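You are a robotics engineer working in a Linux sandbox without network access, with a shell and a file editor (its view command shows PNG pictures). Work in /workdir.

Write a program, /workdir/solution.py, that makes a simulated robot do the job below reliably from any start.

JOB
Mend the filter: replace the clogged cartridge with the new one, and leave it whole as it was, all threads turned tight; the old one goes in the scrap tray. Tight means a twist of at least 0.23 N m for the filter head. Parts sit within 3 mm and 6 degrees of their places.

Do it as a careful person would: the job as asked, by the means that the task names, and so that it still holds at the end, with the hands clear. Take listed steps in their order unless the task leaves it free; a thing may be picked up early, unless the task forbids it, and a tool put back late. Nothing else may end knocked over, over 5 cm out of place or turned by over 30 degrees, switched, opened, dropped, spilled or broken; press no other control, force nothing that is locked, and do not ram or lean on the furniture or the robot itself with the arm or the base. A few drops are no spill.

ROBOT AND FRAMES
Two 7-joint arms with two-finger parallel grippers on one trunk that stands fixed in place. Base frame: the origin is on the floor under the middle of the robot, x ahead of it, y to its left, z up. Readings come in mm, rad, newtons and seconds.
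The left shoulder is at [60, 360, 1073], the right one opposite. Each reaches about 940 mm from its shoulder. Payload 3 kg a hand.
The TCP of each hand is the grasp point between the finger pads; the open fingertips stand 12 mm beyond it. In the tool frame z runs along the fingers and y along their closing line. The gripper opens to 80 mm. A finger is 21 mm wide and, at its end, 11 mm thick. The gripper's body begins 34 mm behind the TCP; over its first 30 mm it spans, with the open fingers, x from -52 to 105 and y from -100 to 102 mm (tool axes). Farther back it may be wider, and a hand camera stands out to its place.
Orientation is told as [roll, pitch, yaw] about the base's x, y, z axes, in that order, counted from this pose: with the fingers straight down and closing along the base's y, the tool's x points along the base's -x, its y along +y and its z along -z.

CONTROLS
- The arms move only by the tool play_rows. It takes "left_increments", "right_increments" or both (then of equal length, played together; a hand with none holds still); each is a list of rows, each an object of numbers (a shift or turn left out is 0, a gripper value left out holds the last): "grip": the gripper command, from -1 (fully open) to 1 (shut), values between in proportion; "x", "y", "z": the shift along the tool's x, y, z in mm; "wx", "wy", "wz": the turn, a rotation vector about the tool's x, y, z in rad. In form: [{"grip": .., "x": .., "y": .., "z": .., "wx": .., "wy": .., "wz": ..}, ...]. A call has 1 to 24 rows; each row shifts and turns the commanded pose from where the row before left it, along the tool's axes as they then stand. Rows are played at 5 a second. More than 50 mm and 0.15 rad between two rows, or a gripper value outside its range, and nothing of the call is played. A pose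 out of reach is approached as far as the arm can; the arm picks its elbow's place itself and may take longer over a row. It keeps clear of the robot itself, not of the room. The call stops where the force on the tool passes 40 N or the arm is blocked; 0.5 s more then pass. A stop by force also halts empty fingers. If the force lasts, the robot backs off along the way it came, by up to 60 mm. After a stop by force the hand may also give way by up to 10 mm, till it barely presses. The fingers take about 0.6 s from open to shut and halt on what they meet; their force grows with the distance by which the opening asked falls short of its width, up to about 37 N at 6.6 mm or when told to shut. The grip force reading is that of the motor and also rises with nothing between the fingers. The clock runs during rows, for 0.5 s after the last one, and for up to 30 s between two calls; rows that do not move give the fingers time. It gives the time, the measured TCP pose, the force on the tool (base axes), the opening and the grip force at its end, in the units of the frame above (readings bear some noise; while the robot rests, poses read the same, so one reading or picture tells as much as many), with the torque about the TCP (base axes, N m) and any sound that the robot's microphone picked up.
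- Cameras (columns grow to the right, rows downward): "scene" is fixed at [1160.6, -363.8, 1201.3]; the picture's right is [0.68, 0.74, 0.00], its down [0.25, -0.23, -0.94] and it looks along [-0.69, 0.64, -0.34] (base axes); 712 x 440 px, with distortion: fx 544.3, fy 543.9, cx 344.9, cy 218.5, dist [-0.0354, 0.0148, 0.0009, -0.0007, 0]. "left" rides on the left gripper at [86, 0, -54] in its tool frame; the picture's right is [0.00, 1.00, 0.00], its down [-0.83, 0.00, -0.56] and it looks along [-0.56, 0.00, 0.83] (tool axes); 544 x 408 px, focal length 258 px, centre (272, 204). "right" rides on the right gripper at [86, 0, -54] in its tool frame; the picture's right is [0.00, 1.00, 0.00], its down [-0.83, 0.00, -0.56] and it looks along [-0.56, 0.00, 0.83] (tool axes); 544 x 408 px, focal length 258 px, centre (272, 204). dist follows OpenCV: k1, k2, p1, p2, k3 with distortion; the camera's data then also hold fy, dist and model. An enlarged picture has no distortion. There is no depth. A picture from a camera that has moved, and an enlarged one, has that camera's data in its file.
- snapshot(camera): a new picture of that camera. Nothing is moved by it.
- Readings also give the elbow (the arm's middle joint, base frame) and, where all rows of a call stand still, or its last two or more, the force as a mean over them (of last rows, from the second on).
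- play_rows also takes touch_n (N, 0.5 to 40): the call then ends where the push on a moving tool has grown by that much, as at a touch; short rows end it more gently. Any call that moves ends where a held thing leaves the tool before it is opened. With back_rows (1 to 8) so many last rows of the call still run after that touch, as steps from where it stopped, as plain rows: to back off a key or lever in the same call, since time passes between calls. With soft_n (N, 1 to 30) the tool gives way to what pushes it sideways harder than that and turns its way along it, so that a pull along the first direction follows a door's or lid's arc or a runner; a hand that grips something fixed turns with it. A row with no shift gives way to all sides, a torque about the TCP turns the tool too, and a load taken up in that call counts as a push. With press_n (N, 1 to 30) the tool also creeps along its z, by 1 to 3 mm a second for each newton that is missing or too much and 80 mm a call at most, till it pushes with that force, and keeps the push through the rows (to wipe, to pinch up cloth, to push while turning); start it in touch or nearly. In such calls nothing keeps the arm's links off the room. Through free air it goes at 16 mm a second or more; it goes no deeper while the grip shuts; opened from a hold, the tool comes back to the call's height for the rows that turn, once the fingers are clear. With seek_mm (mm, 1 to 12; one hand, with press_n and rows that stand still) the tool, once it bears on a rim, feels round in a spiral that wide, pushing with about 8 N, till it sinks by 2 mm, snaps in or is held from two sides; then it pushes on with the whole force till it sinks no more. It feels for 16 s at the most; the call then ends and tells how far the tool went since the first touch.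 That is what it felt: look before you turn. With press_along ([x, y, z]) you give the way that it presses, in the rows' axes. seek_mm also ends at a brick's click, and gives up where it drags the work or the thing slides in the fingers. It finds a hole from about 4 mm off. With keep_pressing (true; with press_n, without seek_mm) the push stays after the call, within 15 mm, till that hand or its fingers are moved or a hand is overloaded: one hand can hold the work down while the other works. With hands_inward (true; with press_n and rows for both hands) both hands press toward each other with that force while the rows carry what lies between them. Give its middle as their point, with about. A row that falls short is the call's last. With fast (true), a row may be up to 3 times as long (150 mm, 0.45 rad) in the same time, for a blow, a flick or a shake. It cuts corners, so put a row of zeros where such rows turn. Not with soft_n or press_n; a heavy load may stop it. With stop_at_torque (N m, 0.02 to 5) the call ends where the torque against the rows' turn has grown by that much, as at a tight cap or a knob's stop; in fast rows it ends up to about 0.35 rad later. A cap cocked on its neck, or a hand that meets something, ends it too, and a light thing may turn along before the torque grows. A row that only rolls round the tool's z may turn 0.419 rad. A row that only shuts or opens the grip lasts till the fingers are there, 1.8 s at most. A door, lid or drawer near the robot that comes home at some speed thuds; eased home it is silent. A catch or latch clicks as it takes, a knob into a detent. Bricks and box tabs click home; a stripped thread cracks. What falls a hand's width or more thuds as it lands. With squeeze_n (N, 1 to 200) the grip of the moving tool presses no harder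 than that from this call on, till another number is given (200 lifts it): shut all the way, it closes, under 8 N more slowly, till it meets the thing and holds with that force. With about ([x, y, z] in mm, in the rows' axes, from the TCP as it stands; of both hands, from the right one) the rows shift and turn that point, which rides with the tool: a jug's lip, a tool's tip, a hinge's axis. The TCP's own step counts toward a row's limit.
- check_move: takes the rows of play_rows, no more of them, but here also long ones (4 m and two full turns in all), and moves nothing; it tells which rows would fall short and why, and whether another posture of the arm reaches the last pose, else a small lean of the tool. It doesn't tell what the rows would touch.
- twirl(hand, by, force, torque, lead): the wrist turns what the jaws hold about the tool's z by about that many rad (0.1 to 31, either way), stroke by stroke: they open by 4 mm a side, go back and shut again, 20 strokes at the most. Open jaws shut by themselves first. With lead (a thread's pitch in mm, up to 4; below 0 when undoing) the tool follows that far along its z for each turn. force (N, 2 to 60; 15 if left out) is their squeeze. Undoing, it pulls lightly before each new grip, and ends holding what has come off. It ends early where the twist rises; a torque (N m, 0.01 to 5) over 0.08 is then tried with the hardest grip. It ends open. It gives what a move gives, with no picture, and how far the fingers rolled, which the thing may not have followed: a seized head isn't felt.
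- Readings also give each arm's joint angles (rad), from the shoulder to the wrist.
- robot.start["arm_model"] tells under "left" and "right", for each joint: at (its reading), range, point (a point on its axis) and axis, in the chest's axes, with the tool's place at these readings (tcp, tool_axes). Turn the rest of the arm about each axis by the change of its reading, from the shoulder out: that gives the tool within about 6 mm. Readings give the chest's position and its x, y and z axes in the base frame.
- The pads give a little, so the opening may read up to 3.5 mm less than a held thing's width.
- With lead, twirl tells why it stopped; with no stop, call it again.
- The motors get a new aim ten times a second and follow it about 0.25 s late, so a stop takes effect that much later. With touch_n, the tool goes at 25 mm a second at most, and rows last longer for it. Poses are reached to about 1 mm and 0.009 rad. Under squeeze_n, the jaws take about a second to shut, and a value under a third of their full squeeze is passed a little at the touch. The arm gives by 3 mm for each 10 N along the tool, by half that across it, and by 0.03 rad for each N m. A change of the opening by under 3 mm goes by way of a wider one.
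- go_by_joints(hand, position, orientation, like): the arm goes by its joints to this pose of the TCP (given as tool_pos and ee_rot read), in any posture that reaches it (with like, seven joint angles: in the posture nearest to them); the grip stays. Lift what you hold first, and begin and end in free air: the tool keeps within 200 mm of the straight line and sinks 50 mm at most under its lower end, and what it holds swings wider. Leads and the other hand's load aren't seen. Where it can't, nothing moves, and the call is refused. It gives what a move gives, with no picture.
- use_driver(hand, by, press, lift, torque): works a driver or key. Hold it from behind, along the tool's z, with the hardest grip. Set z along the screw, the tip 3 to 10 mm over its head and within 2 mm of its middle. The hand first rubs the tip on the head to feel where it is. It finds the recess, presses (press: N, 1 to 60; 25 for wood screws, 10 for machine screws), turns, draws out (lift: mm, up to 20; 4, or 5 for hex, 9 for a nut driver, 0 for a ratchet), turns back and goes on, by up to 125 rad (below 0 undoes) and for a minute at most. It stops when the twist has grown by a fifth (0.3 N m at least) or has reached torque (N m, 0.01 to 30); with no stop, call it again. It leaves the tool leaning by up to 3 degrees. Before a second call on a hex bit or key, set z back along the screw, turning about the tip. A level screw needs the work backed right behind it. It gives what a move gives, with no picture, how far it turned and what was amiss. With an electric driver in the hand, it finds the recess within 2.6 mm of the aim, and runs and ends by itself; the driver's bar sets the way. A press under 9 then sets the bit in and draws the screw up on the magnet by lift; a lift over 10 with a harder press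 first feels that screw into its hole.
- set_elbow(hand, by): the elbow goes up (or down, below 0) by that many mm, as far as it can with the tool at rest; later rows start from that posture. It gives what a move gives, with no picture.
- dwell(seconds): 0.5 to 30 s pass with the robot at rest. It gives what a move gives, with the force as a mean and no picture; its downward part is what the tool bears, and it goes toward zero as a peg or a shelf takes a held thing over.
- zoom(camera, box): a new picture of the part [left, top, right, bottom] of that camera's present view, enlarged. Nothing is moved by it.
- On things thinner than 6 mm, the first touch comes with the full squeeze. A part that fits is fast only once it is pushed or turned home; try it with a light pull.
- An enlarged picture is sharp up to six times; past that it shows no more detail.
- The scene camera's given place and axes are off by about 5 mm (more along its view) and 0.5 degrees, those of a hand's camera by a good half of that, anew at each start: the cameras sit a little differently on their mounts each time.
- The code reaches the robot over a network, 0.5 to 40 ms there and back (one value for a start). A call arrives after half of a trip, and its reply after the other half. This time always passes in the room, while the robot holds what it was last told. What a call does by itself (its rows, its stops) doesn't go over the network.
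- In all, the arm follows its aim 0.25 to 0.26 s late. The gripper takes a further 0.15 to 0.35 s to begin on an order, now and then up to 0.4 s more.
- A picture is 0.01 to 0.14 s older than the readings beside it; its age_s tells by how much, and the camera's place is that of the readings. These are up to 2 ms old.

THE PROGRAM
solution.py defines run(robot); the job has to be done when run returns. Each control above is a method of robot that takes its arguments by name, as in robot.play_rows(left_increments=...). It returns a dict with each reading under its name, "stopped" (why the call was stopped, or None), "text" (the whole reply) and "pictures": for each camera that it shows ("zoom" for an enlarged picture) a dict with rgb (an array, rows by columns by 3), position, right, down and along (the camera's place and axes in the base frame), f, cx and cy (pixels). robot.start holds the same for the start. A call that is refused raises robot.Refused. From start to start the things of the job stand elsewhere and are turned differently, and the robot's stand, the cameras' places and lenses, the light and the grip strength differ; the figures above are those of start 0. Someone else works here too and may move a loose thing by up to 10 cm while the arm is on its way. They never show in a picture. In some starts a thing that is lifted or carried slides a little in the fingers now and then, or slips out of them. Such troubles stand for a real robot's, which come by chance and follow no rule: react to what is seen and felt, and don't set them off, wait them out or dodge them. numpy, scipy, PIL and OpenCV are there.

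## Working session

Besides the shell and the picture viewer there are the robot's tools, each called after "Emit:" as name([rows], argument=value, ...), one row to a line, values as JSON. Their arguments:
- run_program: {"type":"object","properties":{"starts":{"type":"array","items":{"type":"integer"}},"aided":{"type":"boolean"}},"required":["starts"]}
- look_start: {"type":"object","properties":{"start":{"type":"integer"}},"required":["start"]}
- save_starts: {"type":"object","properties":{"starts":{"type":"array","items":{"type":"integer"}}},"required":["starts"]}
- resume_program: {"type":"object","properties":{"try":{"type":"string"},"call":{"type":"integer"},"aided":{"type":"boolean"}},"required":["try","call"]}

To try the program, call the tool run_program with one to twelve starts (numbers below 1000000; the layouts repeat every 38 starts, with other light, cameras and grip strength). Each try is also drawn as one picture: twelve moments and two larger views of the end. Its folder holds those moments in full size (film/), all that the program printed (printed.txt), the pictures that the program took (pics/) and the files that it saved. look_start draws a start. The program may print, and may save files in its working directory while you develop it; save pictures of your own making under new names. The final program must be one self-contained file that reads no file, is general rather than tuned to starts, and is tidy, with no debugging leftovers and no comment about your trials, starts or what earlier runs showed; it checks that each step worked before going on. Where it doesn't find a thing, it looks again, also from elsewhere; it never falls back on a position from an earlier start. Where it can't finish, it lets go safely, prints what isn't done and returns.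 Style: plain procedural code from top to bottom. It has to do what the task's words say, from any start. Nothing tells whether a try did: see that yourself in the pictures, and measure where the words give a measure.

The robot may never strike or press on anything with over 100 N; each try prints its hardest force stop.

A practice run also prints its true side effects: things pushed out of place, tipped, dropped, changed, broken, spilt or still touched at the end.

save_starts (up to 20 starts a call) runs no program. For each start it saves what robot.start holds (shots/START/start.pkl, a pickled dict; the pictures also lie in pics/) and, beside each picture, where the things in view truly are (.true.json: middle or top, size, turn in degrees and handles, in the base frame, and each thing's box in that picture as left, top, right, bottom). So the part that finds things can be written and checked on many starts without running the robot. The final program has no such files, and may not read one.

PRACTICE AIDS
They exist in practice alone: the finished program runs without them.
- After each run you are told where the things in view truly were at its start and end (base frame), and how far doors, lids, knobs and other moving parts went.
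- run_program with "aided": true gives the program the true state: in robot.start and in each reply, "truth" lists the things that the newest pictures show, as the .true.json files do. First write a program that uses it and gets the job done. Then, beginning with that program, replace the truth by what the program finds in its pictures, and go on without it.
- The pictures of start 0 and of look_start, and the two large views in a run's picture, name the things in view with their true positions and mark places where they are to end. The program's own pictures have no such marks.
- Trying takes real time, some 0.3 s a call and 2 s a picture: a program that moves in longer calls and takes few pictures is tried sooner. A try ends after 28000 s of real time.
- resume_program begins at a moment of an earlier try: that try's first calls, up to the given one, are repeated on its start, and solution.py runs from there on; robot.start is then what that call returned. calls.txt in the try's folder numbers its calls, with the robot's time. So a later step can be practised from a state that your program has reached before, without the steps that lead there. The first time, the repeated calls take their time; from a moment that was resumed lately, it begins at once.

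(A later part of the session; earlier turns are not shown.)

```bash
cd /workdir && cat src/work.py; cat src/dev.py; cat drop_a.py drop.py
```

```text
# ---------------------------------------------------------------- taking and putting

def note_hold(st, parts):
    """Remember how these parts sit in the hand."""
    p, R = pose(st, st["out"])
    st["held"] = {name: (R.T @ (q - p), R.T @ Q) for name, (q, Q) in parts.items()}
    st["things"].update(parts)


def seize(st, name, p, R, opening, width):
    """Come down on the part with the tool at this pose, and shut the fingers on it."""
    hand = st["out"]
    if pose(st, hand)[0][2] > p[2] + 40:
        jaws(st, hand, opening)
        move(st, hand, p + 40 * UP, R, 15)
        if move(st, hand, p + 10 * UP, R, 5, touch_n=6):
            raise Trouble(f"the hand met something over the {TITLES[name]}")
    settle(st, hand, p + 10 * UP, R)
    # Astride the pipe, the fingertips find the top of the head.
    astride = opening == 40
    touched = move(st, hand, p - 9 * astride * UP, R, 2, touch_n=4)
    if touched != astride and abs(pose(st, hand)[0][2] - p[2]) > 3:
        raise Trouble(f"the {TITLES[name]} isn't felt where it was seen")
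    jaws(st, hand, 0)
    if abs(st["now"][hand + "_opening"] - width) > 4:
        raise Trouble(f"the fingers missed the {TITLES[name]}")
    (here, axes), (q, Q) = pose(st, hand), st["things"][name]
    shift = axes[:, 1] * ((here - q) @ axes[:, 1]) + astride * (here[2] - p[2]) * UP
    if name in ("filter", "head"):
        Q = upright(wrap(heading(axes) - azimuth(Q[:, 0]), np.pi / 2)) @ Q
    parts = {other: (st["things"][other][0] + shift, st["things"][other][1]) for other in contents(st, name)}
    st.update(opening=opening, width=width)
    note_hold(st, {name: (q + shift, Q), **parts})


def release(st, by):
    st["held"] = {}
    jaws(st, st["out"], st["opening"])
    p, R = pose(st, st["out"])
    back = UP - R[:, 2]
    move(st, st["out"], p + by * back / back[2], R, 15)


def hover(st, name, q, Q):
    """Look at the part from above the place where it is to be taken. True if it hadn't moved."""
    p, R = st["things"][name]
    fly(st, st["out"], at(p + R @ q - 30 * (R @ Q)[:, 2], max(st["counter"] + 130, (p + R @ q)[2] + 68)), R @ Q)
    view = picture(st, st["out"])
    if not locate(st, [view], name):
        raise Trouble(f"the {TITLES[name]} isn't where it was")
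    before = obstacles(st, [name])
    notice_moves(st, [view, picture(st, "scene")], [other for other in in_sight(st) if other != name])
    return (apart(st["things"][name][0], p) < 10 and abs(st["things"][name][0][2] - p[2]) < 12
            and np.trace(R.T @ st["things"][name][1]) > 2.9 and np.array_equal(before, obstacles(st, [name])))


def seen_in_hand(st, view, name):
    """The held part's pose in the tool's frame as this view shows it, and whether it shows it well."""
    (p, R), look = pose(st, st["out"]), "pipe" if name in ("filter", "head") else name
    q, Q, share = fit(st, [view], look, *st["things"][name], [3, 3, 4, 0.1, 0.1, 0.05])
    return R.T @ (q - p), R.T @ Q, share > 0.45


def follow_slide(st, name, before, after):
    """Allow for how far the part has slid in the fingers between two looks. True if it has."""
    q, Q = st["held"][name]
    spin = after[1] @ before[1].T
    slid = after[0] + spin @ (q - before[0]), spin @ Q
    by = np.linalg.norm(placed(BALLS[name], *slid) - placed(BALLS[name], q, Q), axis=1).max()
    if not (before[2] and after[2] and by > 2.5):
        return False
    st["held"][name] = slid
    st["things"].update(in_hand(st))
    return True


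def carry(st, p, R):
    hand = st["out"]
    poses = [pose(st, hand)]
    for number, (q, Q) in enumerate(route(st, p, R)):
        poses += path(st, hand, poses[-1], [q], Q, 15 if number else 10)[1:]
        if number == 0:
            poses += poses[-1:]
    play(st, hand, rows_along(poses) + STILL)


def put(st, name, where, base):
    """Carry the held part to one of the goals that where gives, and set it down there by touch."""
    hand, goals = st["out"], where(st, name)
    before = seen_in_hand(st, picture(st, hand), name)
    for arrived in range(5):
        cost, p, R = best_goal(st, hand, pose(st, hand), st["things"][name], st["opening"], goals,
                               obstacles(st, [*st["held"], *base]))
        if cost == np.inf:
            raise Trouble(f"the {TITLES[name]} can't be put down from this hold")
        if arrived and apart(p, pose(st, hand)[0]) < 12 and np.trace(R.T @ pose(st, hand)[1]) > 2.95:
            break
        carry(st, p, R)
        view = picture(st, hand)
        after = seen_in_hand(st, view, name)
        if follow_slide(st, name, before, after):
            before = after
        if base:
            follow_base(st, view, base[0])
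            goals = where(st, name)
    else:
        raise Trouble(f"the place for the {TITLES[name]} keeps changing")
    height = pose(st, hand)[0][2]
    nudges = [np.zeros(3)] + [3 * level(k * np.pi / 3) for k in range(6) if "bowl" in base]
    for nudge in nudges:
        settle(st, hand, at(p + nudge, height), R)
        if not move(st, hand, p + nudge - 10 * UP, R, 3, touch_n=4):
            raise Trouble(f"nothing bears the {TITLES[name]}")
        if pose(st, hand)[0][2] < p[2] + 13:
            break
        height = pose(st, hand)[0][2] + 6
        rise(st, hand, 6)
    else:
        raise Trouble(f"something is in the way of the {TITLES[name]}")
    release(st, 65)
    jaws(st, hand, 80)
    view = picture(st, hand)
    if not locate(st, [view], name):
        raise Trouble(f"the {TITLES[name]} isn't where it was put")
    if name in ("old", "new") and "bowl" in base:
        follow_base(st, view, "bowl")


def follow_base(st, view, base):
    """Look again at the bowl or the tray; what stands in the bowl goes with it."""
    inside, before = contents(st, base), st["things"][base][0]
    if not locate(st, [view], base):
        raise Trouble(f"the {TITLES[base]} isn't where it was")
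    if apart(st["things"][base][0], before) > 8:
        for name in inside:
            st["things"][name] = at(st["things"][base][0], st["things"][name][0][2]), st["things"][name][1]


def shift(st, name, where, base=()):
    """Take a part and put it at one of the goals that where gives, or at a halt on the way there."""
    for _ in range(4):
        goal, under = where, list(base)
        way = choose_way(st, name, goal(st, name), under) if standing(st, name) or where is in_the_tray else None
        if not way:
            goal, under = out_of_the_way, []
            way = choose_way(st, name, goal(st, name), under)
        if not way:
            raise Trouble(f"there is no way to take the {TITLES[name]}")
        q, Q, opening, width = way
        if hover(st, name, q, Q):
            p, R = st["things"][name]
            if name == "filter" and not st["home"]:
                st["home"] = p, R
            seize(st, name, p + R @ q, R @ Q, opening, width)
            return put(st, name, goal, under)
    raise Trouble(f"the {TITLES[name]} keeps moving")


# ---------------------------------------------------------------- the thread

def take_pipe(st, name, middle, yaw):
    """Take the head by its pipe, right over the bowl's middle, with the tool at this yaw."""
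    seize(st, name, at(middle, st["things"][name][0][2] + 2.3), attitude(yaw), 40, 24)


def clamp(st, name):
    """One hand holds the bowl from the front, the other the head's pipe from above."""
    things, counter = st["things"], st["counter"]
    p, R = things[name]
    turner = turners(st, p)[0][1]
    holder = OTHER[turner]
    park(st)
    swing_to(st, holder, [410, 80 * SIDE[holder], counter + 120], HOLD, ELBOW_IN)
    st.update(holder=holder, out=turner)
    over = at(p - 60 * level(azimuth(p - shoulder(st, turner))), counter + 290)
    swing_to(st, turner, over, attitude(easy_yaw(st, turner, p)), ELBOW_OUT)
    move(st, holder, at(p - [100, 0, 0], counter + 70), HOLD)
    yaw = easy_yaw(st, turner, p) + wrap(azimuth(R[:, 0]) - easy_yaw(st, turner, p), np.pi)
    if not hover(st, name, np.zeros(3), R.T @ attitude(yaw)):
        raise Trouble("something was moved")
    p = things[name][0]
    grasp = np.array([min(p[0] - 3, st["edge"] + 48), p[1], counter + 44])
    settle(st, holder, grasp - [57, 0, 0], HOLD, 30)
    if move(st, holder, grasp, HOLD, 5, touch_n=8):
        raise Trouble("the holding hand met something")
    settle(st, holder, grasp, HOLD)
    jaws(st, holder, 0)
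    if abs(st["now"][holder + "_opening"] - 55) > 3 or not locate(st, [picture(st, turner)], name):
        raise Trouble("the holding hand missed the bowl")
    p, R = things[name]
    middle = np.array([p[0], pose(st, holder)[0][1], counter + STANDS["bowl"]])
    take_pipe(st, name, middle, yaw + wrap(azimuth(R[:, 0]) - yaw, np.pi))
    if name == "filter":
        p, R = things.pop("filter")
        things.update(head=(p, R), bowl=(p, R), old=(at(middle, counter + BOWL_FLOOR + STANDS["old"]), R))
        st.update(home=st["home"] or (p, R), held={"head": st["held"]["filter"]})
    things["bowl"] = middle, things["bowl"][1]


def unclamp(st):
    """The holding hand opens and draws back from the counter."""
    holder = st["holder"]
    jaws(st, holder, 80)
    p, R = pose(st, holder)
    if p[0] > st["edge"] - 30:
        move(st, holder, at([st["edge"] - 30, p[1]], p[2]), R, 15)
        move(st, holder, at([st["edge"] - 55, p[1]], st["counter"] + 74), R)
    move(st, holder, np.array([410, 80 * SIDE[holder], st["counter"] + 120]), HOLD)


def regrip(st):
    """Take the pipe anew, half a turn of the wrist toward the middle of its range."""
    release(st, 32)
    twist(st, -np.pi * np.sign(wrist(st)), 0.4)
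    yaw, pipe = heading(pose(st, st["out"])[1]), azimuth(st["things"]["head"][1][:, 0])
    take_pipe(st, "head", st["things"]["bowl"][0], yaw + wrap(pipe - yaw, np.pi))


def twist(st, angle, step, pitch=0, **options):
    """Roll the tool, the undoing way for an angle above 0."""
    count = int(abs(angle) / step) + 1
    row = {"wz": float(-angle / count), "z": float(-angle / count * pitch / 2 / np.pi)}
    return play(st, st["out"], [row] * count + STILL, **options)


def wrist(st):
    return wrist_turn(st, st["out"], *pose(st, st["out"]))


def torque(st):
    """The twist between the two hands."""
    return (st["now"][st["out"] + "_moment"][2] - st["now"][st["holder"] + "_moment"][2]) / 2


def head_turned(st):
    """How far the head stands turned against the bowl from how it was."""
    return wrap(azimuth(st["things"]["head"][1][:, 0]) - azimuth(st["things"]["bowl"][1][:, 0]))


def thread_left(st):
    """How far the head is over its tight place."""
    return st["things"]["head"][0][2] - st["counter"] - STANDS["filter"]


def undo_thread(st):
    """Turn the head back, stroke by stroke, until it follows a light pull."""
    hand = st["out"]
    for _ in range(12):
        if wrist(st) > 0.7:
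            regrip(st)
        twist(st, np.pi / 2 - wrist(st), 0.14, THREAD_PITCH)
        if thread_left(st) > THREAD_DEPTH - 2:
            p, R = pose(st, hand)
            if not move(st, hand, p + 15 * UP, R, 1.5, touch_n=7):
                return
            move(st, hand, p, R, 3)
    raise Trouble("the head doesn't come off")


def set_head_straight(st):
    """Turn the lifted head to stand on the bowl as it did, and lower it."""
    twist(st, wrap(wrist(st) - 0.03 - head_turned(st)) - wrist(st), 0.14)
    p, R = pose(st, st["out"])
    move(st, st["out"], p - 25 * UP, R, 2, touch_n=4)


def nip_up(st):
    """Turn on in small steps for as long as the thread resists. True once it is tight."""
    torques = []
    while len(torques) < 4 or max(torques[-4:]) > 0.07 and len(torques) < 30:
        twist(st, -0.025, 0.02)
        torques.append(torque(st))
        if torques[-1] > TIGHT:
            return True
    return False


def tighten_thread(st):
    """Seat the head and turn it down until it is tight. True if it went all the way."""
    play(st, st["out"], STILL, press_n=6, seek_mm=5)
    for _ in range(22):
        if wrist(st) < -1.3:
            regrip(st)
        stopped = twist(st, max(-1.6, -1.6 - wrist(st)), 0.075, press_n=4, stop_at_torque=0.17)
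        if (stopped or torque(st) > 0.1) and nip_up(st):
            return thread_left(st) < 3.5
    raise Trouble("the head doesn't get tight")


def unscrew(st, name):
    clamp(st, name)
    undo_thread(st)
    unclamp(st)
    put(st, "head", out_of_the_way, [])


def screw_on(st):
    clamp(st, "head")
    for attempt in range(3):
        if attempt or abs(head_turned(st)) > 0.15:
            undo_thread(st)
            set_head_straight(st)
        if tighten_thread(st) and (abs(head_turned(st)) < 0.14 or attempt):
            break
    else:
        raise Trouble("the head binds before it is down")
    release(st, 65)
    jaws(st, st["out"], 80)
    things = st["things"]
    things["filter"] = at(things.pop("bowl")[0], st["counter"] + STANDS["filter"]), things.pop("head")[1]
    del things["new"]
    unclamp(st)


# ---------------------------------------------------------------- the job

def at_home(st):
    (p, R), (_, q, Q) = st["things"]["filter"], back_home(st, "filter")[0]
    return apart(p, q) < 2 + st["homings"] and np.trace(R.T @ Q) > 1 + 2 * np.cos(0.05 + 0.02 * st["homings"])


def advance(st):
    """Do the next step of the job. False when none is left."""
    things = st["things"]
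    whole, mended = "filter" in things, "new" not in things
    if whole and not mended:
        if not standing(st, "filter") or not turners(st, things["filter"][0]):
            shift(st, "filter", at_the_edge)
        elif len(st["calibrated"]) < 2:
            calibrate(st, OTHER[st["calibrated"][0]])
        else:
            unscrew(st, "filter")
    elif capped(st):
        if not turners(st, things["head"][0]):
            shift(st, "head", out_of_the_way)
        elif "new" in contents(st, "bowl"):
            screw_on(st)
        else:
            unscrew(st, "head")
    elif "old" in things and not binned(st):
        shift(st, "old", in_the_tray, ["tray"])
    elif not whole:
        if not standing(st, "bowl") or not turners(st, things["bowl"][0]):
            shift(st, "bowl", at_the_edge)
        elif "new" not in contents(st, "bowl"):
            shift(st, "new", in_the_bowl, ["bowl"])
        else:
            shift(st, "head", on_the_bowl, ["bowl", "new"])
    elif not at_home(st):
        st["homings"] += 1
        shift(st, "filter", back_home)
    else:
        return False
    return True


def let_go(st):
    """Put down whatever is held, and take the hands off everything."""
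    hand = st["out"]
    if st["held"] and not st["holder"]:
        try:
            put(st, next(iter(st["held"])), out_of_the_way, [])
        except (Trouble, st["robot"].Refused):
            if st["held"]:
                p, R = pose(st, hand)
                move(st, hand, at(p, st["counter"] + 12), R, 3, touch_n=4)
    elif st["held"]:
        p, R = pose(st, hand)
        move(st, hand, at(p, st["counter"] + 12), R, 3, touch_n=4)
    st["held"] = {}
    if hand:
        jaws(st, hand, st["now"][hand + "_opening"] + 18)
        rise(st, hand, max(0, st["counter"] + TRAVEL_HEIGHT - pose(st, hand)[0][2]))
        jaws(st, hand, 80)
    if st["holder"]:
        unclamp(st)


def look_over(st):
    """Find every part anew."""
    for name in sorted(st["things"], key=lambda name: name != "head"):
        if name in in_sight(st):
            find(st, name)


def left_undone(st):
    things = st["things"]
    if st["bare"] is None or "new" in things:
        return "the cartridge is not replaced" if "head" not in things else "the filter is still open"
    return "the filter is not back in its place" if binned(st) else "the old cartridge is not in the scrap tray"


def run(robot):
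    st = dict(robot=robot, now=robot.start, mount={camera: np.zeros(6) for camera in ("scene", *SIDE)}, calibrated=[],
              counter=None, edge=None, bare=None, views=[], things={}, home=None, homings=0,
              out=None, holder=None, held={}, opening=80, width=0)
    done, unsure, troubles = False, False, 0
    for _ in range(60):
        try:
            if unsure:
                let_go(st)
            if st["bare"] is None:
                survey(st)
            elif unsure:
                look_over(st)
            unsure = False
            if not advance(st):
                look_over(st)
                done = not advance(st)
        except (Trouble, robot.Refused) as trouble:
            print("Looking again, since", trouble)
            unsure, troubles = True, troubles + 1
        if done or troubles > 14:
            break
    try:
        if not done:
            print("Not done:", left_undone(st))
            let_go(st)
        park(st)
    except (Trouble, robot.Refused) as trouble:
        print("The hands are not parked, since", trouble)


# ======== development wrapper (not part of the final program)
import sys, time, pickle, traceback, functools
NAMES = {'filter bowl': 'bowl', 'filter head': 'head', 'clogged cartridge': 'old', 'new cartridge': 'new', 'scrap tray': 'tray'}
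DEV = dict(T={}, log=[], depth=0, st=None)
np.set_printoptions(precision=1, suppress=True, linewidth=200)
def dprint(*a):
    st = DEV['st']
    print(f"{st['now']['clock']:6.1f}" if st else '', ' ' * DEV['depth'], *a, file=DEV['f'], flush=True)
def absorb(r):
    DEV['seen'] = set()
    for t in r.get('truth') or []:
        if t['name'] in NAMES:
            k = NAMES[t['name']]; DEV['T'][k] = t; DEV['seen'].add(k)
def err(name, p, R):
    k = 'head' if name == 'filter' else name
    if k not in DEV['T']: return f"{p}"
    t = DEV['T'][k]; c = np.array(t['centre'], float)
    e = p - (22 * R[:, 2] if k == 'head' else 0) - c
    y = f" dyaw {np.degrees(wrap(azimuth(R[:, 0]) - np.radians(t['yaw']), np.pi)):.1f}" if k in ('head', 'tray') else ''
    flag = ' <<<<' if np.linalg.norm(e) > 4 and k in DEV['seen'] else ''
    return f"{p} err {e}{y} tilt {np.degrees(tilt(R)):.0f}/{t['tilt']}{'' if k in DEV['seen'] else ' (stale)'}{flag}"
def picture(st, camera):
    r = st['robot'].snapshot(camera=camera); absorb(r); pic = r['pictures'][camera]
    DEV['log'].append(dict(camera=camera, pic=pic, truth=r.get('truth'), things=dict(st['things']), held=dict(st['held']), mount=dict(st['mount']),
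                           counter=st['counter'], edge=st['edge'], bare=st['bare'], caller=[f.name for f in traceback.extract_stack() if f.name not in ('inner',)][-4:-1], clock=st['now']['clock']))
    v = prepare(pic, camera); v['n'] = len(DEV['log']) - 1
    return v
def traced(fname, after=None, before=None):
    f = globals()[fname]
    @functools.wraps(f)
    def inner(st, *a, **k):
        DEV['st'] = st; t0 = time.process_time()
        if before: dprint(fname, before(st, *a, **k)); DEV['depth'] += 1
        try: r = f(st, *a, **k)
        except Exception as e:
            if not getattr(e, 'told', 0): dprint('!!', fname, repr(e)); e.told = 1
            raise
        finally:
            if before: DEV['depth'] -= 1
        if after:
            s = after(st, r, *a, **k); dt = time.process_time() - t0
            if s is not None: dprint(fname, s, f'[{dt:.0f}s]' if dt > 2.5 and not before else '')
        return r
    globals()[fname] = inner
def tool(st, h=None):
    h = h or st['out']; p, R = pose(st, h)
    return f"{h[0]} {p} yaw {heading(R):.2f} lean {np.pi - tilt(R):.2f} w {st['now'][h + '_opening']}"
_fit = fit
def fit(*a, **k):
    r = _fit(*a, **k); DEV.setdefault('shares', []).append(round(float(r[2]), 2)); return r
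_sighting = sighting
def sighting(*a, **k):
    DEV['shares'] = []; return _sighting(*a, **k)
traced('locate', lambda st, r, views, name, span=130: f"#{[v.get('n') for v in views]} {name} " + (err(name, *st['things'][name]) if r else 'NOT FOUND') + f" {DEV['shares']}")
_nm = notice_moves
def notice_moves(st, views, names):
    b = dict(st['things']); _nm(st, views, names)
    for n in names:
        if b[n] is not st['things'][n]: dprint('NOTICED', n, b[n][0], '->', err(n, *st['things'][n]))
traced('first_sight', lambda st, r: f"counter {st['counter']} " + ' | '.join(n + ' ' + err(n, *t) for n, t in st['things'].items()))
traced('calibrate', lambda st, r, hand: f"{hand} counter {st['counter']:.1f} mount {st['mount'][hand][:3]} {np.degrees(st['mount'][hand][3:])} {err('filter', *st['things']['filter'])} {DEV['shares'][-2:]}")
traced('front_edge', lambda st, r, *a: r)
traced('survey', lambda st, r: f"bare {len(st['bare'])} scene {st['mount']['scene'][:3]}", lambda st: '')
traced('shift', None, lambda st, name, where, base=(): f"{name} {where.__name__}")
traced('choose_way', lambda st, r, name, *a: None if r else f"{name} NONE")
traced('reachable', lambda st, r, hand, poses: None if r else f"NO {hand} {[(p, round(heading(R), 2), round(np.pi - tilt(R), 2)) for p, R in poses]}")
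traced('seize', lambda st, r, name, p, *a: None if st['holder'] and abs(pose(st, st['out'])[0][2] - p[2]) < 2 else f"{name} {tool(st)} dz {pose(st, st['out'])[0][2] - p[2]:.1f}")
traced('route', lambda st, r, p, R: f"to {p} n {len(r)} z {[int(q[2] - p[2]) for q, _ in r[::3]]}")
_fs = follow_slide
def follow_slide(st, name, before, after):
    r = _fs(st, name, before, after)
    dprint(f"slide #{len(DEV['log']) - 1}", name, err(name, *st['things'][name]), before[2], after[2], after[0] - before[0], np.degrees(Rotation.from_matrix(after[1] @ before[1].T).as_rotvec()), 'SLID' * r)
    return r
_release = release
def release(st, by):
    if by > 40: dprint('release', tool(st), [f"{n} {st['things'][n][0]}" for n in st['held']])
    _release(st, by)
traced('clamp', lambda st, r, name: tool(st, st['holder']) + f" elbows {np.linalg.norm(np.subtract(st['now']['left_elbow'], st['now']['right_elbow'])):.0f}", lambda st, name: name)
traced('undo_thread', lambda st, r: f"{tool(st)} turned {np.degrees(head_turned(st)):.0f}", lambda st: '')
traced('tighten_thread', lambda st, r: f"{r} elbows {np.linalg.norm(np.subtract(st['now']['left_elbow'], st['now']['right_elbow'])):.0f} torque {torque(st):.2f} z {st['things']['head'][0][2]:.1f} turned {np.degrees(head_turned(st)):.1f}", lambda st: f"turned {np.degrees(head_turned(st)):.1f} z {st['things']['head'][0][2]:.1f}")
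traced('twist', lambda st, r, angle, step, pitch=0, **k: None if pitch or (abs(torque(st)) < 0.1 and not r) or abs(angle) < 0.05 else f"{angle:.2f} {r} T {torque(st):.2f} turned {np.degrees(head_turned(st)):.1f} z {st['things']['head'][0][2]:.1f}")
traced('nip_up', lambda st, r: f"{r} T {torque(st):.2f} turned {np.degrees(head_turned(st)):.1f}")
traced('look_over', None, lambda st: '')
traced('let_go', None, lambda st: '')
_play = play
def play(st, hand, rows, **o):
    try: r = _play(st, hand, rows, **o)
    finally:
        n = st['now']; tot = {k: round(sum(x.get(k, 0) for x in rows), 2) for k in ('x', 'y', 'z', 'wz', 'grip')}
        print(n['clock'], hand, len(rows), {k: v for k, v in tot.items() if v}, o or '', *[f"| {h[0]} {n[h+'_tool_pos']} {n[h+'_ee_rot'][2]} F{n.get(h+'_mean force', n[h+'_force'])} M{n[h+'_moment']} w{n[h+'_opening']} e{np.array(n[h+'_elbow']).round()} q7 {n[h+'_joint angles'][6]}" for h in SIDE if h == hand or st['holder']], (n['stopped'] or '')[:90], file=DEV['v'], flush=True)
    snd = [l for l in st['now']['text'].split('\n') if 'sound' in l or 'heard' in l]
    if snd: dprint('SOUND', snd)
    if r and 'as was asked' not in st['now']['stopped']: dprint('STOP', st['now']['stopped'][:120])
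    if 'seek_mm' in o: dprint('seek', tool(st), f"turned {np.degrees(head_turned(st)):.1f}")
    return r
_run = run
_adv = advance
def advance(st):
    if st['now']['clock'] > 1300: raise SystemError('too long')
    return _adv(st)
def run(robot):
    DEV['f'] = open('out.txt', 'w'); DEV['v'] = open('verbose.txt', 'w'); absorb(robot.start)
    try: _run(robot)
    except Exception:
        traceback.print_exc(file=DEV['f']); print('CRASH', traceback.format_exc()[-300:])
    finally:
        dprint('END cpu', round(time.process_time()), 'pics', len(DEV['log']), ' | '.join(f"{k} {t['centre']} y{t['yaw']} t{t['tilt']}" for k, t in DEV['T'].items()))
        pickle.dump(DEV['log'], open('log.pkl', 'wb'))
MAXDROPS = 5; CHANCE = dict(filter=1, head=0.7, old=0.7, new=0.7)

import random
_carry = carry
DROPS = dict(n=0, per={}, rng=None)
def carry(st, p, R):
    name = next(iter(st['held']))
    rng = DROPS['rng'] = DROPS['rng'] or random.Random(int(1000 * st['home'][0][0]))
    k = DROPS['per'][name] = DROPS['per'].get(name, 0) + 1
    hand = st["out"]
    poses = [pose(st, hand)]
    for number, (q, Q) in enumerate(route(st, p, R)):
        poses += path(st, hand, poses[-1], [q], Q, 15 if number else 10)[1:]
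        if number == 0:
            poses += poses[-1:]
    rows = rows_along(poses)
    clear = np.array([min(placed(BALLS[name], q + Q @ st['held'][name][0], Q @ st['held'][name][1]) @ [0, 0, 1, -1]) - st['counter'] for q, Q in poses[1:]])
    high = [i for i in range(len(rows)) if clear[i] > 30 and i > 2]
    if name == 'filter' and k == 1 and CHANCE['filter']:
        a = rng.uniform(0, 2 * np.pi)
        rows = [{'z': -12}] * 2 + [{'wx': 0.1 * float(np.cos(a)), 'wy': 0.1 * float(np.sin(a))} for _ in range(6)] + [{'grip': -1}]
        held, st['held'] = st['held'], {}
        play(st, hand, rows + STILL); play(st, hand, [{'z': -30}, {'z': -30}] + STILL)
        jaws(st, hand, 0)
        dprint('DROP filter', a)
        raise Trouble('dropped by the test')
    if len(rows) > 6 and high and DROPS['n'] < MAXDROPS and rng.random() < CHANCE.get(name, 0) and tilt(st['things'][name][1]) < 0.3:
        i = rng.choice(high); DROPS['n'] += 1
        rows = rows[:i + 1]; rows[max(0, i - 1)]['grip'] = float(1 - st['opening'] / 40)
        held, st['held'] = st['held'], {}
        play(st, hand, rows + STILL)
        st['held'] = held; st['things'].update(in_hand(st)); st['held'] = {}
        jaws(st, hand, 0)
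        dprint('DROP', name, 'row', i, 'of', len(poses), 'clear', round(clear[i]))
        raise Trouble('dropped by the test')
    play(st, hand, rows + STILL)
def screw_on(st):
    raise SystemError('end of test')
```

```bash
cd /workdir && ls runs | tail -30; cat ed.py; cat t_fall.py; cat kin.py; cat lp.py
```

```text
012_start8
012_start9
013_start10
013_start12
013_start13
013_start14
013_start15
013_start16
013_start17
013_start18
013_start19
013_start20
014_start0
014_start21
015_start0
015_start21
016_start21
017_start0
018_start0
018_start21
019_start22
019_start23
019_start24
019_start25
019_start26
019_start27
020_start28
020_start29
020_start30
020_start31
def edit(f,*pairs):
    f='/workdir/src/'+f+'.py'; s=open(f).read()
    for a,b in pairs:
        assert s.count(a)==1,(f,a,s.count(a)); s=s.replace(a,b)
    open(f,'w').write(s)
def between(f,a,b,new):
    f='/workdir/src/'+f+'.py'; s=open(f).read(); i=s.index(a); j=s.index(b,i) if b else len(s); open(f,'w').write(s[:i]+new+s[j:])
import pickle,sys,time,numpy as np,cv2
import final as F
from final import *
np.set_printoptions(precision=2,suppress=True,linewidth=200)
NAMES = {'filter bowl': 'bowl', 'filter head': 'head', 'clogged cartridge': 'old', 'new cartridge': 'new', 'scrap tray': 'tray'}
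_fit=F.fit; sh=[]
def fit2(st,views,look,*a,**k):
    r=_fit(st,views,look,*a,**k); sh.append(f"{look}{r[0][2]-780:.0f}:{r[2]:.2f}"); return r
F.fit=fit2
ims=[]
def case(run,ns,name,span=160,start=None):
    L=pickle.load(open(f'runs/{run}/log.pkl','rb')); e=L[start if start is not None else ns[0]]
    st=dict(things=dict(e['things']),mount=e['mount'],counter=e['counter'],edge=e['edge'],bare=e.get('bare'),held={})
    views=[prepare(L[n]['pic'],L[n]['camera']) for n in ns]; sh.clear(); t=time.time()
    r=F.sighting(st,views,name,span)
    T={NAMES[t['name']]:t for n in ns for t in (L[n]['truth'] or []) if t['name'] in NAMES}.get('head' if name=='filter' else name)
    print(run,ns,name,f'{time.time()-t:.1f}s',None if r is None else ((r[0]-(22*r[1][:,2] if name in('filter','head') else 0)-(T['centre'] if T else 0)), round(np.degrees(tilt(r[1]))), T and T['tilt'], r[1][:,0]),' '.join(sh))
    for n,v in zip(ns,views):
        im=L[n]['pic']['rgb'][:,:,::-1].copy()
        if r is not None:
            shape=rings([(-10,20),(-25,29),(-STANDS[name],28)]) if name in('filter','head') else LOOKS[name]['shape']
            pts=np.vstack([shape,LOOKS['pipe']['shape']]) if name in('filter','head') else shape
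            for u in project(v,r[0]+pts@r[1].T,st['mount'][v['name']])[0]: cv2.circle(im,tuple(np.int32(u)),1,(0,0,255),-1)
        cv2.putText(im,f'{run} #{n}',(3,14),0,.45,(0,0,255),1); ims.append(cv2.resize(im,(400,300),interpolation=cv2.INTER_AREA))
def show(cols=4):
    while len(ims)%cols: ims.append(ims[0]*0)
    cv2.imwrite('v/a.png',np.vstack([np.hstack(ims[i:i+cols]) for i in range(0,len(ims),cols)]))
if __name__=='__main__':
    for a in sys.argv[1:]:
        run,ns,name,*more=a.split(':'); case(run,[int(n) for n in ns.split(',')],name,*[int(m) for m in more])
    show()
from lib import *
import pickle
def rodr(a,t):
    K=np.array([[0,-a[2],a[1]],[a[2],0,-a[0]],[-a[1],a[0],0]])
    return np.eye(3)+np.sin(t)*K+(1-np.cos(t))*K@K
def fk(M,q,chest=np.array([0,0,1073.])):
    R=np.eye(3); t=chest.copy(); P=[];A=[]
    for i in range(7):
        a=np.array(M['axis'][i]); a=a/np.linalg.norm(a); p=np.array(M['point'][i])
        P.append(R@p+t); A.append(R@a)
        Q=rodr(a,q[i]-M['at'][i]); t=t+R@(p-Q@p); R=R@Q
    return R@np.array(M['tcp'])+t, R@np.array(M['tool_axes']).T, np.array(P), np.array(A)
def ik(M,p,R,q,it=60,margin=0.05):
    lo,hi=np.array(M['range']).T; lo=lo+margin; hi=hi-margin; lo[3]=0.5; q=np.clip(np.array(q,float),lo,hi)
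    for k in range(it):
        x,Rx_,P,A=fk(M,q)
        e=np.r_[(p-x)/300,Rot.from_matrix(R@Rx_.T).as_rotvec()]
        if np.linalg.norm(e)<2e-3: return q
        J=np.vstack([np.cross(A,x-P).T/300,A.T])
        dq=J.T@np.linalg.solve(J@J.T+0.003*np.eye(6),e)
        sat=((q<=lo)&(dq<0))|((q>=hi)&(dq>0))
        if sat.any():
            J[:,sat]=0; dq=J.T@np.linalg.solve(J@J.T+0.003*np.eye(6),e)
        q=np.clip(q+dq*min(1,0.5/np.abs(dq).max()),lo,hi)
def side(psi,t):
    z=np.array([np.cos(psi)*np.cos(t),np.sin(psi)*np.cos(t),-np.sin(t)]); y=np.array([-np.sin(psi),np.cos(psi),0])
    return np.stack([np.cross(y,z),y,z],1)
if __name__=='__main__':
    d=pickle.load(open('shots/0/start.pkl','rb'))
    rng=np.random.default_rng(0); np.set_printoptions(precision=2,suppress=True,linewidth=200)
    for h in ['left','right']:
      M=d['arm_model'][h]; lo,hi=np.array(M['range']).T; sg=1 if h=='left' else -1
      for x in [540,740]:
        for y in [-100*sg,100*sg]:
          for psi in [0,-0.4*sg]:
            sol=[q for q in (ik(M,np.array([x,y,820.]),side(psi,0.12),rng.uniform(lo,hi)) for _ in range(40)) if q is not None]
            sol.sort(key=lambda q:-np.minimum(q-lo,hi-q).min())
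            print(h,x,y,psi,len(sol))
            seen=set()
            for q in sol:
                key=(q[1]>0,q[5]>0.2,q[6]>0,q[4]>0)
                if key in seen or q[1]<0: continue
                seen.add(key); P=fk(M,q)[2]
                print('    ',q,'margin %.2f'%np.minimum(q-lo,hi-q).min(),'elbow',P[3].round(),'wrist',P[5].round())
import pickle,sys,cv2,numpy as np
# lp.py cols width run:n,n,n ...
cols,w=int(sys.argv[1]),int(sys.argv[2]); ims=[]
for a in sys.argv[3:]:
    d,ns=a.split(':'); L=pickle.load(open(f'runs/{d}/log.pkl','rb'))
    for n in ns.split(','):
        im=cv2.resize(L[int(n)]['pic']['rgb'],(w,w*3//4),interpolation=cv2.INTER_AREA)[:,:,::-1].copy(); cv2.putText(im,f'{d} #{n}',(3,14),0,.45,(0,0,255),1); ims.append(im)
while len(ims)%cols: ims.append(ims[0]*0)
cv2.imwrite('v/a.png',np.vstack([np.hstack(ims[i:i+cols]) for i in range(0,len(ims),cols)]))
```

```bash
cd /workdir && for s in 28 29 30 31; do echo == $s; cut -c1-200 runs/020_start$s/out.txt | grep -v "locate\|front_edge" | head -45; done
```

```text
== 28
   0.0  survey 
   0.0   first_sight counter 767.5 tray [683.3 -66.7 780. ] err [-26.7  -1.7 -12. ] dyaw -90.0 tilt 0/0 <<<< | filter [787.6  91.4 888.5] err [  2.6  -1.6 -12.5] dyaw -70.0 tilt 0/0 <<<< | new [674.5 
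  38.1   calibrate left counter 779.8 mount [ 0.3 -0.9 -2.2] [0.1 0.  0. ] [784.8  91.6 900.8] err [-0.2 -1.4 -0.2] dyaw -0.6 tilt 0/0 [0.81, 0.81] [3s]
  53.2  survey bare 4257 scene [ 0.  -0.3 -3. ] 
  53.2  shift filter at_the_edge
  69.3   seize filter l [784.6  91.1 903.4] yaw -1.92 lean 0.00 w 23.9 dz 0.3 
  69.3   route to [631.6  59.4 903.1] n 13 z [16, 16, 16, 16, 17] 
  76.2   DROP filter 1.8774697804192155
  76.2   !! shift Trouble('dropped by the test')
  76.2  let_go 
  79.8  look_over 
  88.1  shift filter at_the_edge
  88.1   choose_way filter NONE 
  88.1   !! shift Trouble('there is no way to take the filter')
  88.1  let_go 
  90.9  look_over 
  96.7  shift filter at_the_edge
  96.7   choose_way filter NONE 
  96.7   !! shift Trouble('there is no way to take the filter')
  96.7  let_go 
  99.5  look_over 
 105.1  shift filter at_the_edge
 105.1   choose_way filter NONE 
 105.1   !! shift Trouble('there is no way to take the filter')
 105.1  let_go 
 108.0  look_over 
 113.8  shift filter at_the_edge
 113.8   choose_way filter NONE 
 113.8   !! shift Trouble('there is no way to take the filter')
 113.8  let_go 
 116.5  look_over 
 122.1  shift filter at_the_edge
 122.1   choose_way filter NONE 
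 122.1   !! shift Trouble('there is no way to take the filter')
 122.1  let_go 
 125.0  look_over 
 130.8  shift filter at_the_edge
 130.8   choose_way filter NONE 
 130.8   !! shift Trouble('there is no way to take the filter')
 130.8  let_go 
 133.8  look_over 
 139.4  shift filter at_the_edge
 139.4   choose_way filter NONE 
 139.4   !! shift Trouble('there is no way to take the filter')
 139.4  let_go 
== 29
   0.0  survey 
   0.0   first_sight counter 787.5 tray [ 616.7 -150.   800. ] err [-13.3  -2.    8. ] dyaw -22.0 tilt 0/0 <<<< | filter [637.1  16.1 908.5] err [-8.9 17.1  7.5] dyaw 65.0 tilt 0/0 <<<< | new [552.2  
  38.1   calibrate left counter 779.8 mount [ 0.9 -2.6  0.7] [0.1 0.1 0. ] [646.7  -0.4 900.8] err [ 0.7  0.6 -0.2] dyaw 1.1 tilt 0/0 [0.86, 0.86] [3s]
  53.1  survey bare 4054 scene [ -1.7   2.1 -15.2] 
  53.1  shift filter at_the_edge
  69.7   seize filter l [645.6  -0.6 904.3] yaw -1.12 lean 0.00 w 23.9 dz 1.2 
  69.7   route to [531.5 -39.7 903.1] n 10 z [17, 17, 17, 17] 
  75.7   DROP filter 0.3539146225014277
  75.7   !! shift Trouble('dropped by the test')
  75.7  let_go 
  79.7  look_over 
  86.5  shift filter at_the_edge
 104.9   seize filter l [599.6 -70.2 816.2] yaw -2.89 lean 0.27 w 58.1 dz -0.1 
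 104.9   !! shift Trouble("the filter can't be put down from this hold")
 104.9  let_go 
 111.8  look_over 
 120.1  shift filter at_the_edge
 120.1   choose_way filter NONE 
 120.1   !! shift Trouble('there is no way to take the filter')
 120.1  let_go 
 122.9  look_over 
 128.9  shift filter at_the_edge
 128.9   choose_way filter NONE 
 128.9   !! shift Trouble('there is no way to take the filter')
 128.9  let_go 
 131.7  look_over 
 137.7  shift filter at_the_edge
 137.7   choose_way filter NONE 
 137.7   !! shift Trouble('there is no way to take the filter')
 137.7  let_go 
 140.4  look_over 
 146.4  shift filter at_the_edge
 146.4   choose_way filter NONE 
 146.4   !! shift Trouble('there is no way to take the filter')
 146.4  let_go 
 149.1  look_over 
 155.2  shift filter at_the_edge
 155.2   choose_way filter NONE 
 155.2   !! shift Trouble('there is no way to take the filter')
 155.2  let_go 
 158.0  look_over 
 163.9  shift filter at_the_edge
 163.9   choose_way filter NONE 
 163.9   !! shift Trouble('there is no way to take the filter')
 163.9  let_go 
== 30
   0.0  survey 
   0.0   first_sight counter 772.5 tray [750. -50. 785.] err [-10.  15.  -7.] dyaw 0.0 tilt 0/0 <<<< | filter [755.4 145.2 893.5] err [-5.6 18.2 -7.5] dyaw 69.0 tilt 0/0 <<<< | new [739.2 241.  822.5]
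  37.5   calibrate left counter 779.9 mount [-0.8  2.1 -0.2] [-0.1 -0.   0. ] [760.2 126.9 900.9] err [-0.8 -0.1 -0.1] dyaw 0.4 tilt 0/0 [0.81, 0.82] [3s]
  52.7  survey bare 4431 scene [ 1.5  0.6 -6.7] 
  52.7  shift filter at_the_edge
  66.8   seize filter l [760.4 127.7 903.6] yaw -1.21 lean 0.00 w 23.8 dz 0.4 
  66.8   route to [682.1  80.3 903.2] n 8 z [17, 17, 17] 
  70.8   DROP filter 0.7390387627261303
  70.8   !! shift Trouble('dropped by the test')
  70.8  let_go 
  73.9  look_over 
  81.3  shift filter at_the_edge
  96.3   seize filter l [726.8 141.3 903.6] yaw -1.23 lean 0.00 w 24.0 dz 0.4 
  96.3   route to [682.1  80.4 903.2] n 7 z [17, 17, 17] 
  99.7   slide #17 filter [682.4  79.5 917.5] err [-0.5  0.6  0.5] dyaw -0.2 tilt 0/0 True True [ 0.1  0.1 -0.2] [-0.1 -0.3  0. ] 
 104.1   release l [682.4  80.5 903.6] yaw -1.23 lean 0.01 w 24.0 ['filter [682.5  80.1 901.3]']
 123.5  calibrate right counter 779.9 mount [-0.5  2.8  3.9] [-0.1 -0.1 -0. ] [682.6  79.2 900.9] err [-0.4 -0.8 -0.1] dyaw 0.3 tilt 0/0 [0.76, 0.76] [4s]
 123.5  clamp filter
 168.6  clamp r [678.1  79.4 823.4] yaw -0.00 lean 1.43 w 54.7 elbows 466 
 168.6  undo_thread 
 285.0  undo_thread l [681.1  79.3 928.9] yaw 0.36 lean 0.00 w 23.8 turned 91 
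 291.2  route to [784.6 140.3 838.2] n 10 z [119, 119, 92, 17] 
 296.5  slide #26 head [785.7 141.3 852.8] err [-0.3  0.3 -0.2] dyaw -0.3 tilt 0/1 True True [-0.2 -1.1  0.1] [-0.   0.5 -0.1] 
 301.2  release l [784.6 141.2 838.2] yaw -0.44 lean 0.00 w 23.8 ['head [785.3 140.9 835.9]']
 305.1  shift old in_the_tray
 332.1   seize old r [682.4  80.3 874.6] yaw 0.39 lean 0.01 w 41.1 dz 0.7 
 332.1   route to [758.7 -62.5 873.6] n 13 z [89, 89, 36, 36, 36] 
 337.8   DROP old row 11 of 26 clear 93
 337.8   !! shift Trouble('dropped by the test')
 337.8  let_go 
 341.6   SOUND ['heard: thud']
 341.6  look_over 
 382.6  shift old in_the_tray
 382.6   choose_way old NONE 
 382.6   choose_way old NONE 
 382.6   !! shift Trouble('there is no way to take the clogged cartridge')
 382.6  let_go 
 386.3  look_over 
 428.0  shift old in_the_tray
 428.0   choose_way old NONE 
 428.0   choose_way old NONE 
 428.0   !! shift Trouble('there is no way to take the clogged cartridge')
 428.0  let_go 
 430.8  look_over 
 472.2  shift old in_the_tray
== 31
   0.0  survey 
   0.0   first_sight counter 782.5 tray [ 666.7 -116.7  795. ] err [ 6.7 -1.7  3. ] dyaw 0.0 tilt 0/0 <<<< | filter [680.1 134.4 903.5] err [-11.9  10.4   2.5] dyaw -43.0 tilt 0/0 <<<< | new [638.5  3
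  36.6   calibrate left counter 779.9 mount [ 0.9 -0.9 -2.1] [0.1 0.1 0. ] [692.3 124.9 900.9] err [ 0.3  0.9 -0.1] dyaw 0.4 tilt 0/0 [0.81, 0.81] [3s]
  51.1  survey bare 4096 scene [ 0.3  0.2 10.6] 
  51.1  shift filter at_the_edge
  66.6   seize filter l [692.6 125.3 903.3] yaw 0.76 lean 0.00 w 23.8 dz 0.1 
  66.6   route to [582.7 100.4 903.2] n 10 z [17, 17, 17, 17] 
  73.0   DROP filter 4.225534418029474
  73.0   !! shift Trouble('dropped by the test')
  73.0  let_go 
  76.8  look_over 
 100.5  shift filter at_the_edge
 100.5   choose_way filter NONE 
 100.5   !! shift Trouble('there is no way to take the filter')
 100.5  let_go 
 103.3  look_over 
 117.2  shift filter at_the_edge
 117.2   choose_way filter NONE 
 117.2   choose_way filter NONE 
 117.2   !! shift Trouble('there is no way to take the filter')
 117.2  let_go 
 120.1  look_over 
 128.5  shift filter at_the_edge
 128.5   choose_way filter NONE 
 128.5   choose_way filter NONE 
 128.5   !! shift Trouble('there is no way to take the filter')
 128.5  let_go 
 131.3  look_over 
 138.5  shift filter at_the_edge
 138.5   choose_way filter NONE 
 138.5   choose_way filter NONE 
 138.5   !! shift Trouble('there is no way to take the filter')
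 138.5  let_go 
 141.3  look_over 
 148.6  shift filter at_the_edge
 148.6   choose_way filter NONE 
 148.6   choose_way filter NONE 
 148.6   !! shift Trouble('there is no way to take the filter')
 148.6  let_go 
 151.4  look_over 
 158.7  shift filter at_the_edge
 158.7   choose_way filter NONE 
 158.7   choose_way filter NONE 
 158.7   !! shift Trouble('there is no way to take the filter')
 158.7  let_go 
```

```bash
cd /workdir && grep -B3 -A6 "slipped out" runs/*/out.txt | cut -c1-210 | grep -v "let_go\|look_over" | head -120; grep -l SLID runs/*/out.txt; grep SLID runs/*/out.txt | cut -c1-220
```

```text
runs/018_start21/out.txt- 335.4   locate #22 old [532.3 -29.8 834.8] err [ 0.3  0.2 -0.2] tilt 0/0 [1.0] 
runs/018_start21/out.txt- 349.8   seize old r [533.1 -29.9 874.1] yaw 0.39 lean 0.00 w 40.8 dz 0.3 
runs/018_start21/out.txt- 349.8   route to [ 609.5 -167.1  873.1] n 13 z [88, 88, 36, 36, 36] 
runs/018_start21/out.txt: 352.5   !! shift Trouble('a part slipped out of the fingers')
runs/018_start21/out.txt- 358.0   locate #25 head [645.2 -30.9 835.8] err [-0.8 -0.9 -0.2] dyaw 1.1 tilt 0/0 [0.75] 
runs/018_start21/out.txt- 360.1   locate #26 tray [ 608.3 -166.9  792.3] err [-1.7 -1.9  0.3] dyaw 0.2 tilt 0/0 [1.0] 
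runs/018_start21/out.txt- 365.7   locate #27 new [594.9  67.3 829.8] err [-0.1 -0.7 -0.2] tilt 0/0 [1.0] 
runs/018_start21/out.txt- 371.7   locate #28 bowl [530.7 -29.  818.8] err [-0.3 -1.  -0.2] tilt 0/0 [0.5] 
--
runs/018_start21/out.txt- 377.9   locate #30 old [531.3 -28.4 834.8] err [ 0.3 -0.4 -0.2] tilt 0/0 [1.0] 
runs/018_start21/out.txt- 392.2   seize old r [532.3 -28.1 873.6] yaw 0.39 lean 0.00 w 40.9 dz -0.2 
runs/018_start21/out.txt- 392.2   route to [ 609.3 -166.7  872.6] n 13 z [88, 88, 36, 36, 36] 
runs/018_start21/out.txt: 394.6   !! shift Trouble('a part slipped out of the fingers')
runs/018_start21/out.txt- 400.4   locate #33 head [645.  -31.5 835.8] err [-1.  -1.5 -0.2] dyaw 0.5 tilt 0/0 [0.84] 
runs/018_start21/out.txt- 402.2   locate #34 tray [ 608.1 -166.9  792.3] err [-1.9 -1.9  0.3] dyaw 0.1 tilt 0/0 [0.97] 
runs/018_start21/out.txt- 407.9   locate #35 new [595.   67.6 829.8] err [ 0.  -0.4 -0.2] tilt 0/0 [1.0] 
runs/018_start21/out.txt- 413.9   locate #36 bowl [530.8 -28.8 818.8] err [-0.2 -0.8 -0.2] tilt 0/0 [0.52] 
--
runs/019_start23/out.txt-  58.3   locate #8 filter [671.5 261.1 900.8] err [ 0.5  1.2 -0.2] dyaw -0.8 tilt 0/0 [0.86] 
runs/019_start23/out.txt-  68.3   seize filter l [671.5 261.2 903.6] yaw -1.55 lean 0.00 w 24.0 dz 0.5 
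runs/019_start23/out.txt-  68.3   route to [633.5 -99.9 903.1] n 28 z [17, 17, 17, 40, 40, 40, 40, 40, 40, 17] 
runs/019_start23/out.txt:  71.8   !! shift Trouble('a part slipped out of the fingers')
runs/019_start23/out.txt-  78.2   locate #11 tray [680.   55.4 792.3] err [-2.   2.4  0.3] dyaw -0.1 tilt 0/0 [0.83] 
runs/019_start23/out.txt-  79.9   locate #12 filter [673.5 213.5 900.8] err [ 0.5  0.5 -0.2] dyaw 0.1 tilt 0/0 [0.0, 0.76, 0.76, 0.77, 0.17] 
runs/019_start23/out.txt-  82.0   locate #13 new [811.4 108.4 829.8] err [ 0.4  0.4 -0.2] tilt 0/0 [1.0] 
runs/019_start23/out.txt-  82.0  shift filter at_the_edge
runs/019_start23/out.txt-  86.4   locate #14 filter [674.  213.3 900.8] err [ 1.   0.3 -0.2] dyaw 0.6 tilt 0/0 [0.85] 
runs/019_start23/out.txt-  96.0   seize filter l [673.9 213.3 903.4] yaw -1.56 lean 0.00 w 23.9 dz 0.3 
runs/019_start23/out.txt-  96.0   route to [ 633.5 -100.   903.1] n 24 z [16, 40, 40, 40, 40, 40, 40, 40] 
runs/019_start23/out.txt:  99.2   !! shift Trouble('a part slipped out of the fingers')
runs/019_start23/out.txt- 105.7   locate #17 tray [679.9  55.3 792.3] err [-2.1  2.3  0.3] dyaw -0.2 tilt 0/0 [0.86] 
runs/019_start23/out.txt- 107.4   locate #18 filter [668.6 191.1 900.8] err [ 0.6  1.1 -0.2] dyaw 0.1 tilt 0/0 [0.47, 0.81, 0.81, 0.81, 0.81] 
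runs/019_start23/out.txt- 109.7   locate #19 new [811.8 108.2 829.8] err [ 0.8  0.2 -0.2] tilt 0/0 [1.0] 
runs/019_start23/out.txt- 109.7  shift filter at_the_edge
--
runs/019_start23/out.txt- 358.3   locate #34 old [632.  -96.9 834.8] err [ 0.   0.1 -0.2] tilt 0/0 [1.0] 
runs/019_start23/out.txt- 368.5   seize old r [633.  -96.9 872.8] yaw 0.40 lean 0.00 w 40.8 dz -1.0 
runs/019_start23/out.txt- 368.5   route to [680.7  55.8 871.8] n 13 z [89, 89, 36, 36, 36] 
runs/019_start23/out.txt: 371.9   !! shift Trouble('a part slipped out of the fingers')
runs/019_start23/out.txt- 377.1   locate #37 head [ 695.2 -191.3  835.8] err [-1.8 -0.3 -0.2] dyaw 1.0 tilt 0/0 [0.93] 
runs/019_start23/out.txt- 383.4   locate #38 tray [680.   55.2 792.3] err [-2.   2.2  0.3] dyaw -0.1 tilt 0/0 [0.74] 
runs/019_start23/out.txt- 385.2   locate #39 new [811.6 108.4 829.8] err [ 0.6  0.4 -0.2] tilt 0/0 [1.0] 
runs/019_start23/out.txt- 391.9   locate #40 bowl [629.6 -97.  818.8] err [-1.4  0.  -0.2] tilt 0/0 [0.51] 
--
runs/019_start23/out.txt- 498.8   locate #54 head [ 744.8 -206.6  835.8] err [-0.2 -0.5 -0.2] dyaw -0.5 tilt 0/0 [0.82] 
runs/019_start23/out.txt- 511.5   seize head r [ 745.  -207.   838.2] yaw 1.73 lean 0.00 w 24.0 dz 0.1 
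runs/019_start23/out.txt- 511.5   route to [631.7 -94.2 911.1] n 21 z [-56, -56, -56, -56, -56, 46, 46] 
runs/019_start23/out.txt: 516.6   !! shift Trouble('a part slipped out of the fingers')
runs/019_start23/out.txt- 524.2   locate #57 head [ 711.2 -141.7  835.8] err [-1.8 -0.7 -0.2] dyaw 1.2 tilt 0/0 [0.0, 0.96, 0.96, 0.96, 0.33, 0.13, 0.19, 0.2, 0.12] 
runs/019_start23/out.txt- 531.7   locate #58 tray [679.9  55.5 792.3] err [-2.1  2.5  0.3] dyaw -0.1 tilt 0/0 [0.76] 
runs/019_start23/out.txt- 538.1   locate #59 new [631.3 -95.2 834.8] err [-0.7 -0.2 -0.2] tilt 0/0 [1.0] 
runs/019_start23/out.txt- 539.3   locate #60 bowl [631.5 -95.4 818.8] err [-0.5 -0.4 -0.2] tilt 0/0 [0.41, 0.42] 
--
runs/019_start25/out.txt-  58.4   locate #8 filter [819.  209.3 900.8] err [-0.   1.3 -0.2] dyaw -0.0 tilt 0/0 [0.84] 
runs/019_start25/out.txt-  70.2   seize filter l [819.1 209.2 905.1] yaw -0.91 lean 0.01 w 24.2 dz 2.0 
runs/019_start25/out.txt-  70.2   route to [680.9 -70.1 903.1] n 24 z [17, 17, 17, 40, 40, 40, 40, 40] 
runs/019_start25/out.txt:  74.4   !! shift Trouble('a part slipped out of the fingers')
runs/019_start25/out.txt-  80.5   locate #11 tray [763.   -7.1 792.3] err [-3.   0.9  0.3] dyaw 0.4 tilt 0/0 [1.0] 
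runs/019_start25/out.txt-  82.2   locate #12 filter [784.3 119.3 900.8] err [-0.7  1.3 -0.2] dyaw 1.4 tilt 0/0 [0.0, 0.77, 0.77, 0.77, 0.12] 
runs/019_start25/out.txt-  84.1   locate #13 new [718.9 121.3 829.8] err [-0.1  0.3 -0.2] tilt 0/0 [1.0] 
runs/019_start25/out.txt-  84.1  shift filter at_the_edge
runs/015_start0/out.txt
runs/018_start0/out.txt
runs/019_start23/out.txt
runs/019_start25/out.txt
runs/019_start26/out.txt
runs/015_start0/out.txt: 356.6  check_hold #18 head [ 675.8 -150.3  856.8] err [1.5 0.1 1.8] dyaw -0.3 tilt 2/1 0.74 SLID from [ 673.8 -148.2  854.8] err [-0.2  1.8 -0.2] dyaw -0.2 tilt 0/1
runs/015_start0/out.txt: 403.5   check_hold #22 old [707.2 -15.5 872.5] err [ 0.2 -0.5  2.5] tilt 1/0 1.0 SLID from [707.  -14.7 869.2] err [ 0.   0.3 -0.8] tilt 0/0
runs/015_start0/out.txt: 494.3   check_hold #30 head [632.  121.7 956.4] err [0.1 1.1 2.4] dyaw -0.3 tilt 2/0 0.58 SLID from [631.9 119.4 954.2] err [-0.  -0.6  0.2] dyaw -0.1 tilt 0/0
runs/018_start0/out.txt:2456.4   slide #83 filter [656.2 283.6 918.5] err [-1.   0.7  1.5] dyaw -0.2 tilt 1/0 True True [ 0.7 -0.1 -1.2] [ 0.4  0.8 -0.4] SLID
runs/019_start23/out.txt: 130.6   slide #23 filter [ 633.1 -101.1  916.6] err [ 0.3 -2.7 -1.4] dyaw 0.7 tilt 2/0 True True [-1.9 -0.4  1.3] [-0.1 -1.7 -0.5] SLID
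runs/019_start23/out.txt: 458.1   slide #50 new [627.1 -97.2 918.2] err [-0.9 -1.2 -3.8] tilt 3/0 <<<< True True [ 1.7 -1.   3.3] [-0.2 -2.7  0.3] SLID
runs/019_start23/out.txt:1156.6   slide #73 filter [672.5 262.  915.6] err [0.6 1.2 1.6] dyaw 0.2 tilt 1/1 True True [ 1.1  0.5 -0.8] [-0.3  0.7 -0.1] SLID
runs/019_start25/out.txt: 105.5   slide #17 filter [680.  -68.3 941. ] err [-0.9  0.2 -0.9] dyaw 0.8 tilt 1/0 True True [-0.4 -0.3  0.6] [ 0.2 -1.2 -0.1] SLID
runs/019_start25/out.txt: 763.3   slide #56 filter [818.  208.5 919.5] err [-1.4  2.1  1.5] dyaw -0.1 tilt 2/0 True True [ 0.8  0.2 -0.9] [-0.2  1.9  0.1] SLID
runs/019_start26/out.txt: 278.3  slide #20 head [ 676.7 -172.6  851.3] err [ 1.3 -2.2 -1.7] dyaw 0.7 tilt 2/1 True True [ 2.4 -0.2  1.3] [-0.1 -1.7 -0.4] SLID
```

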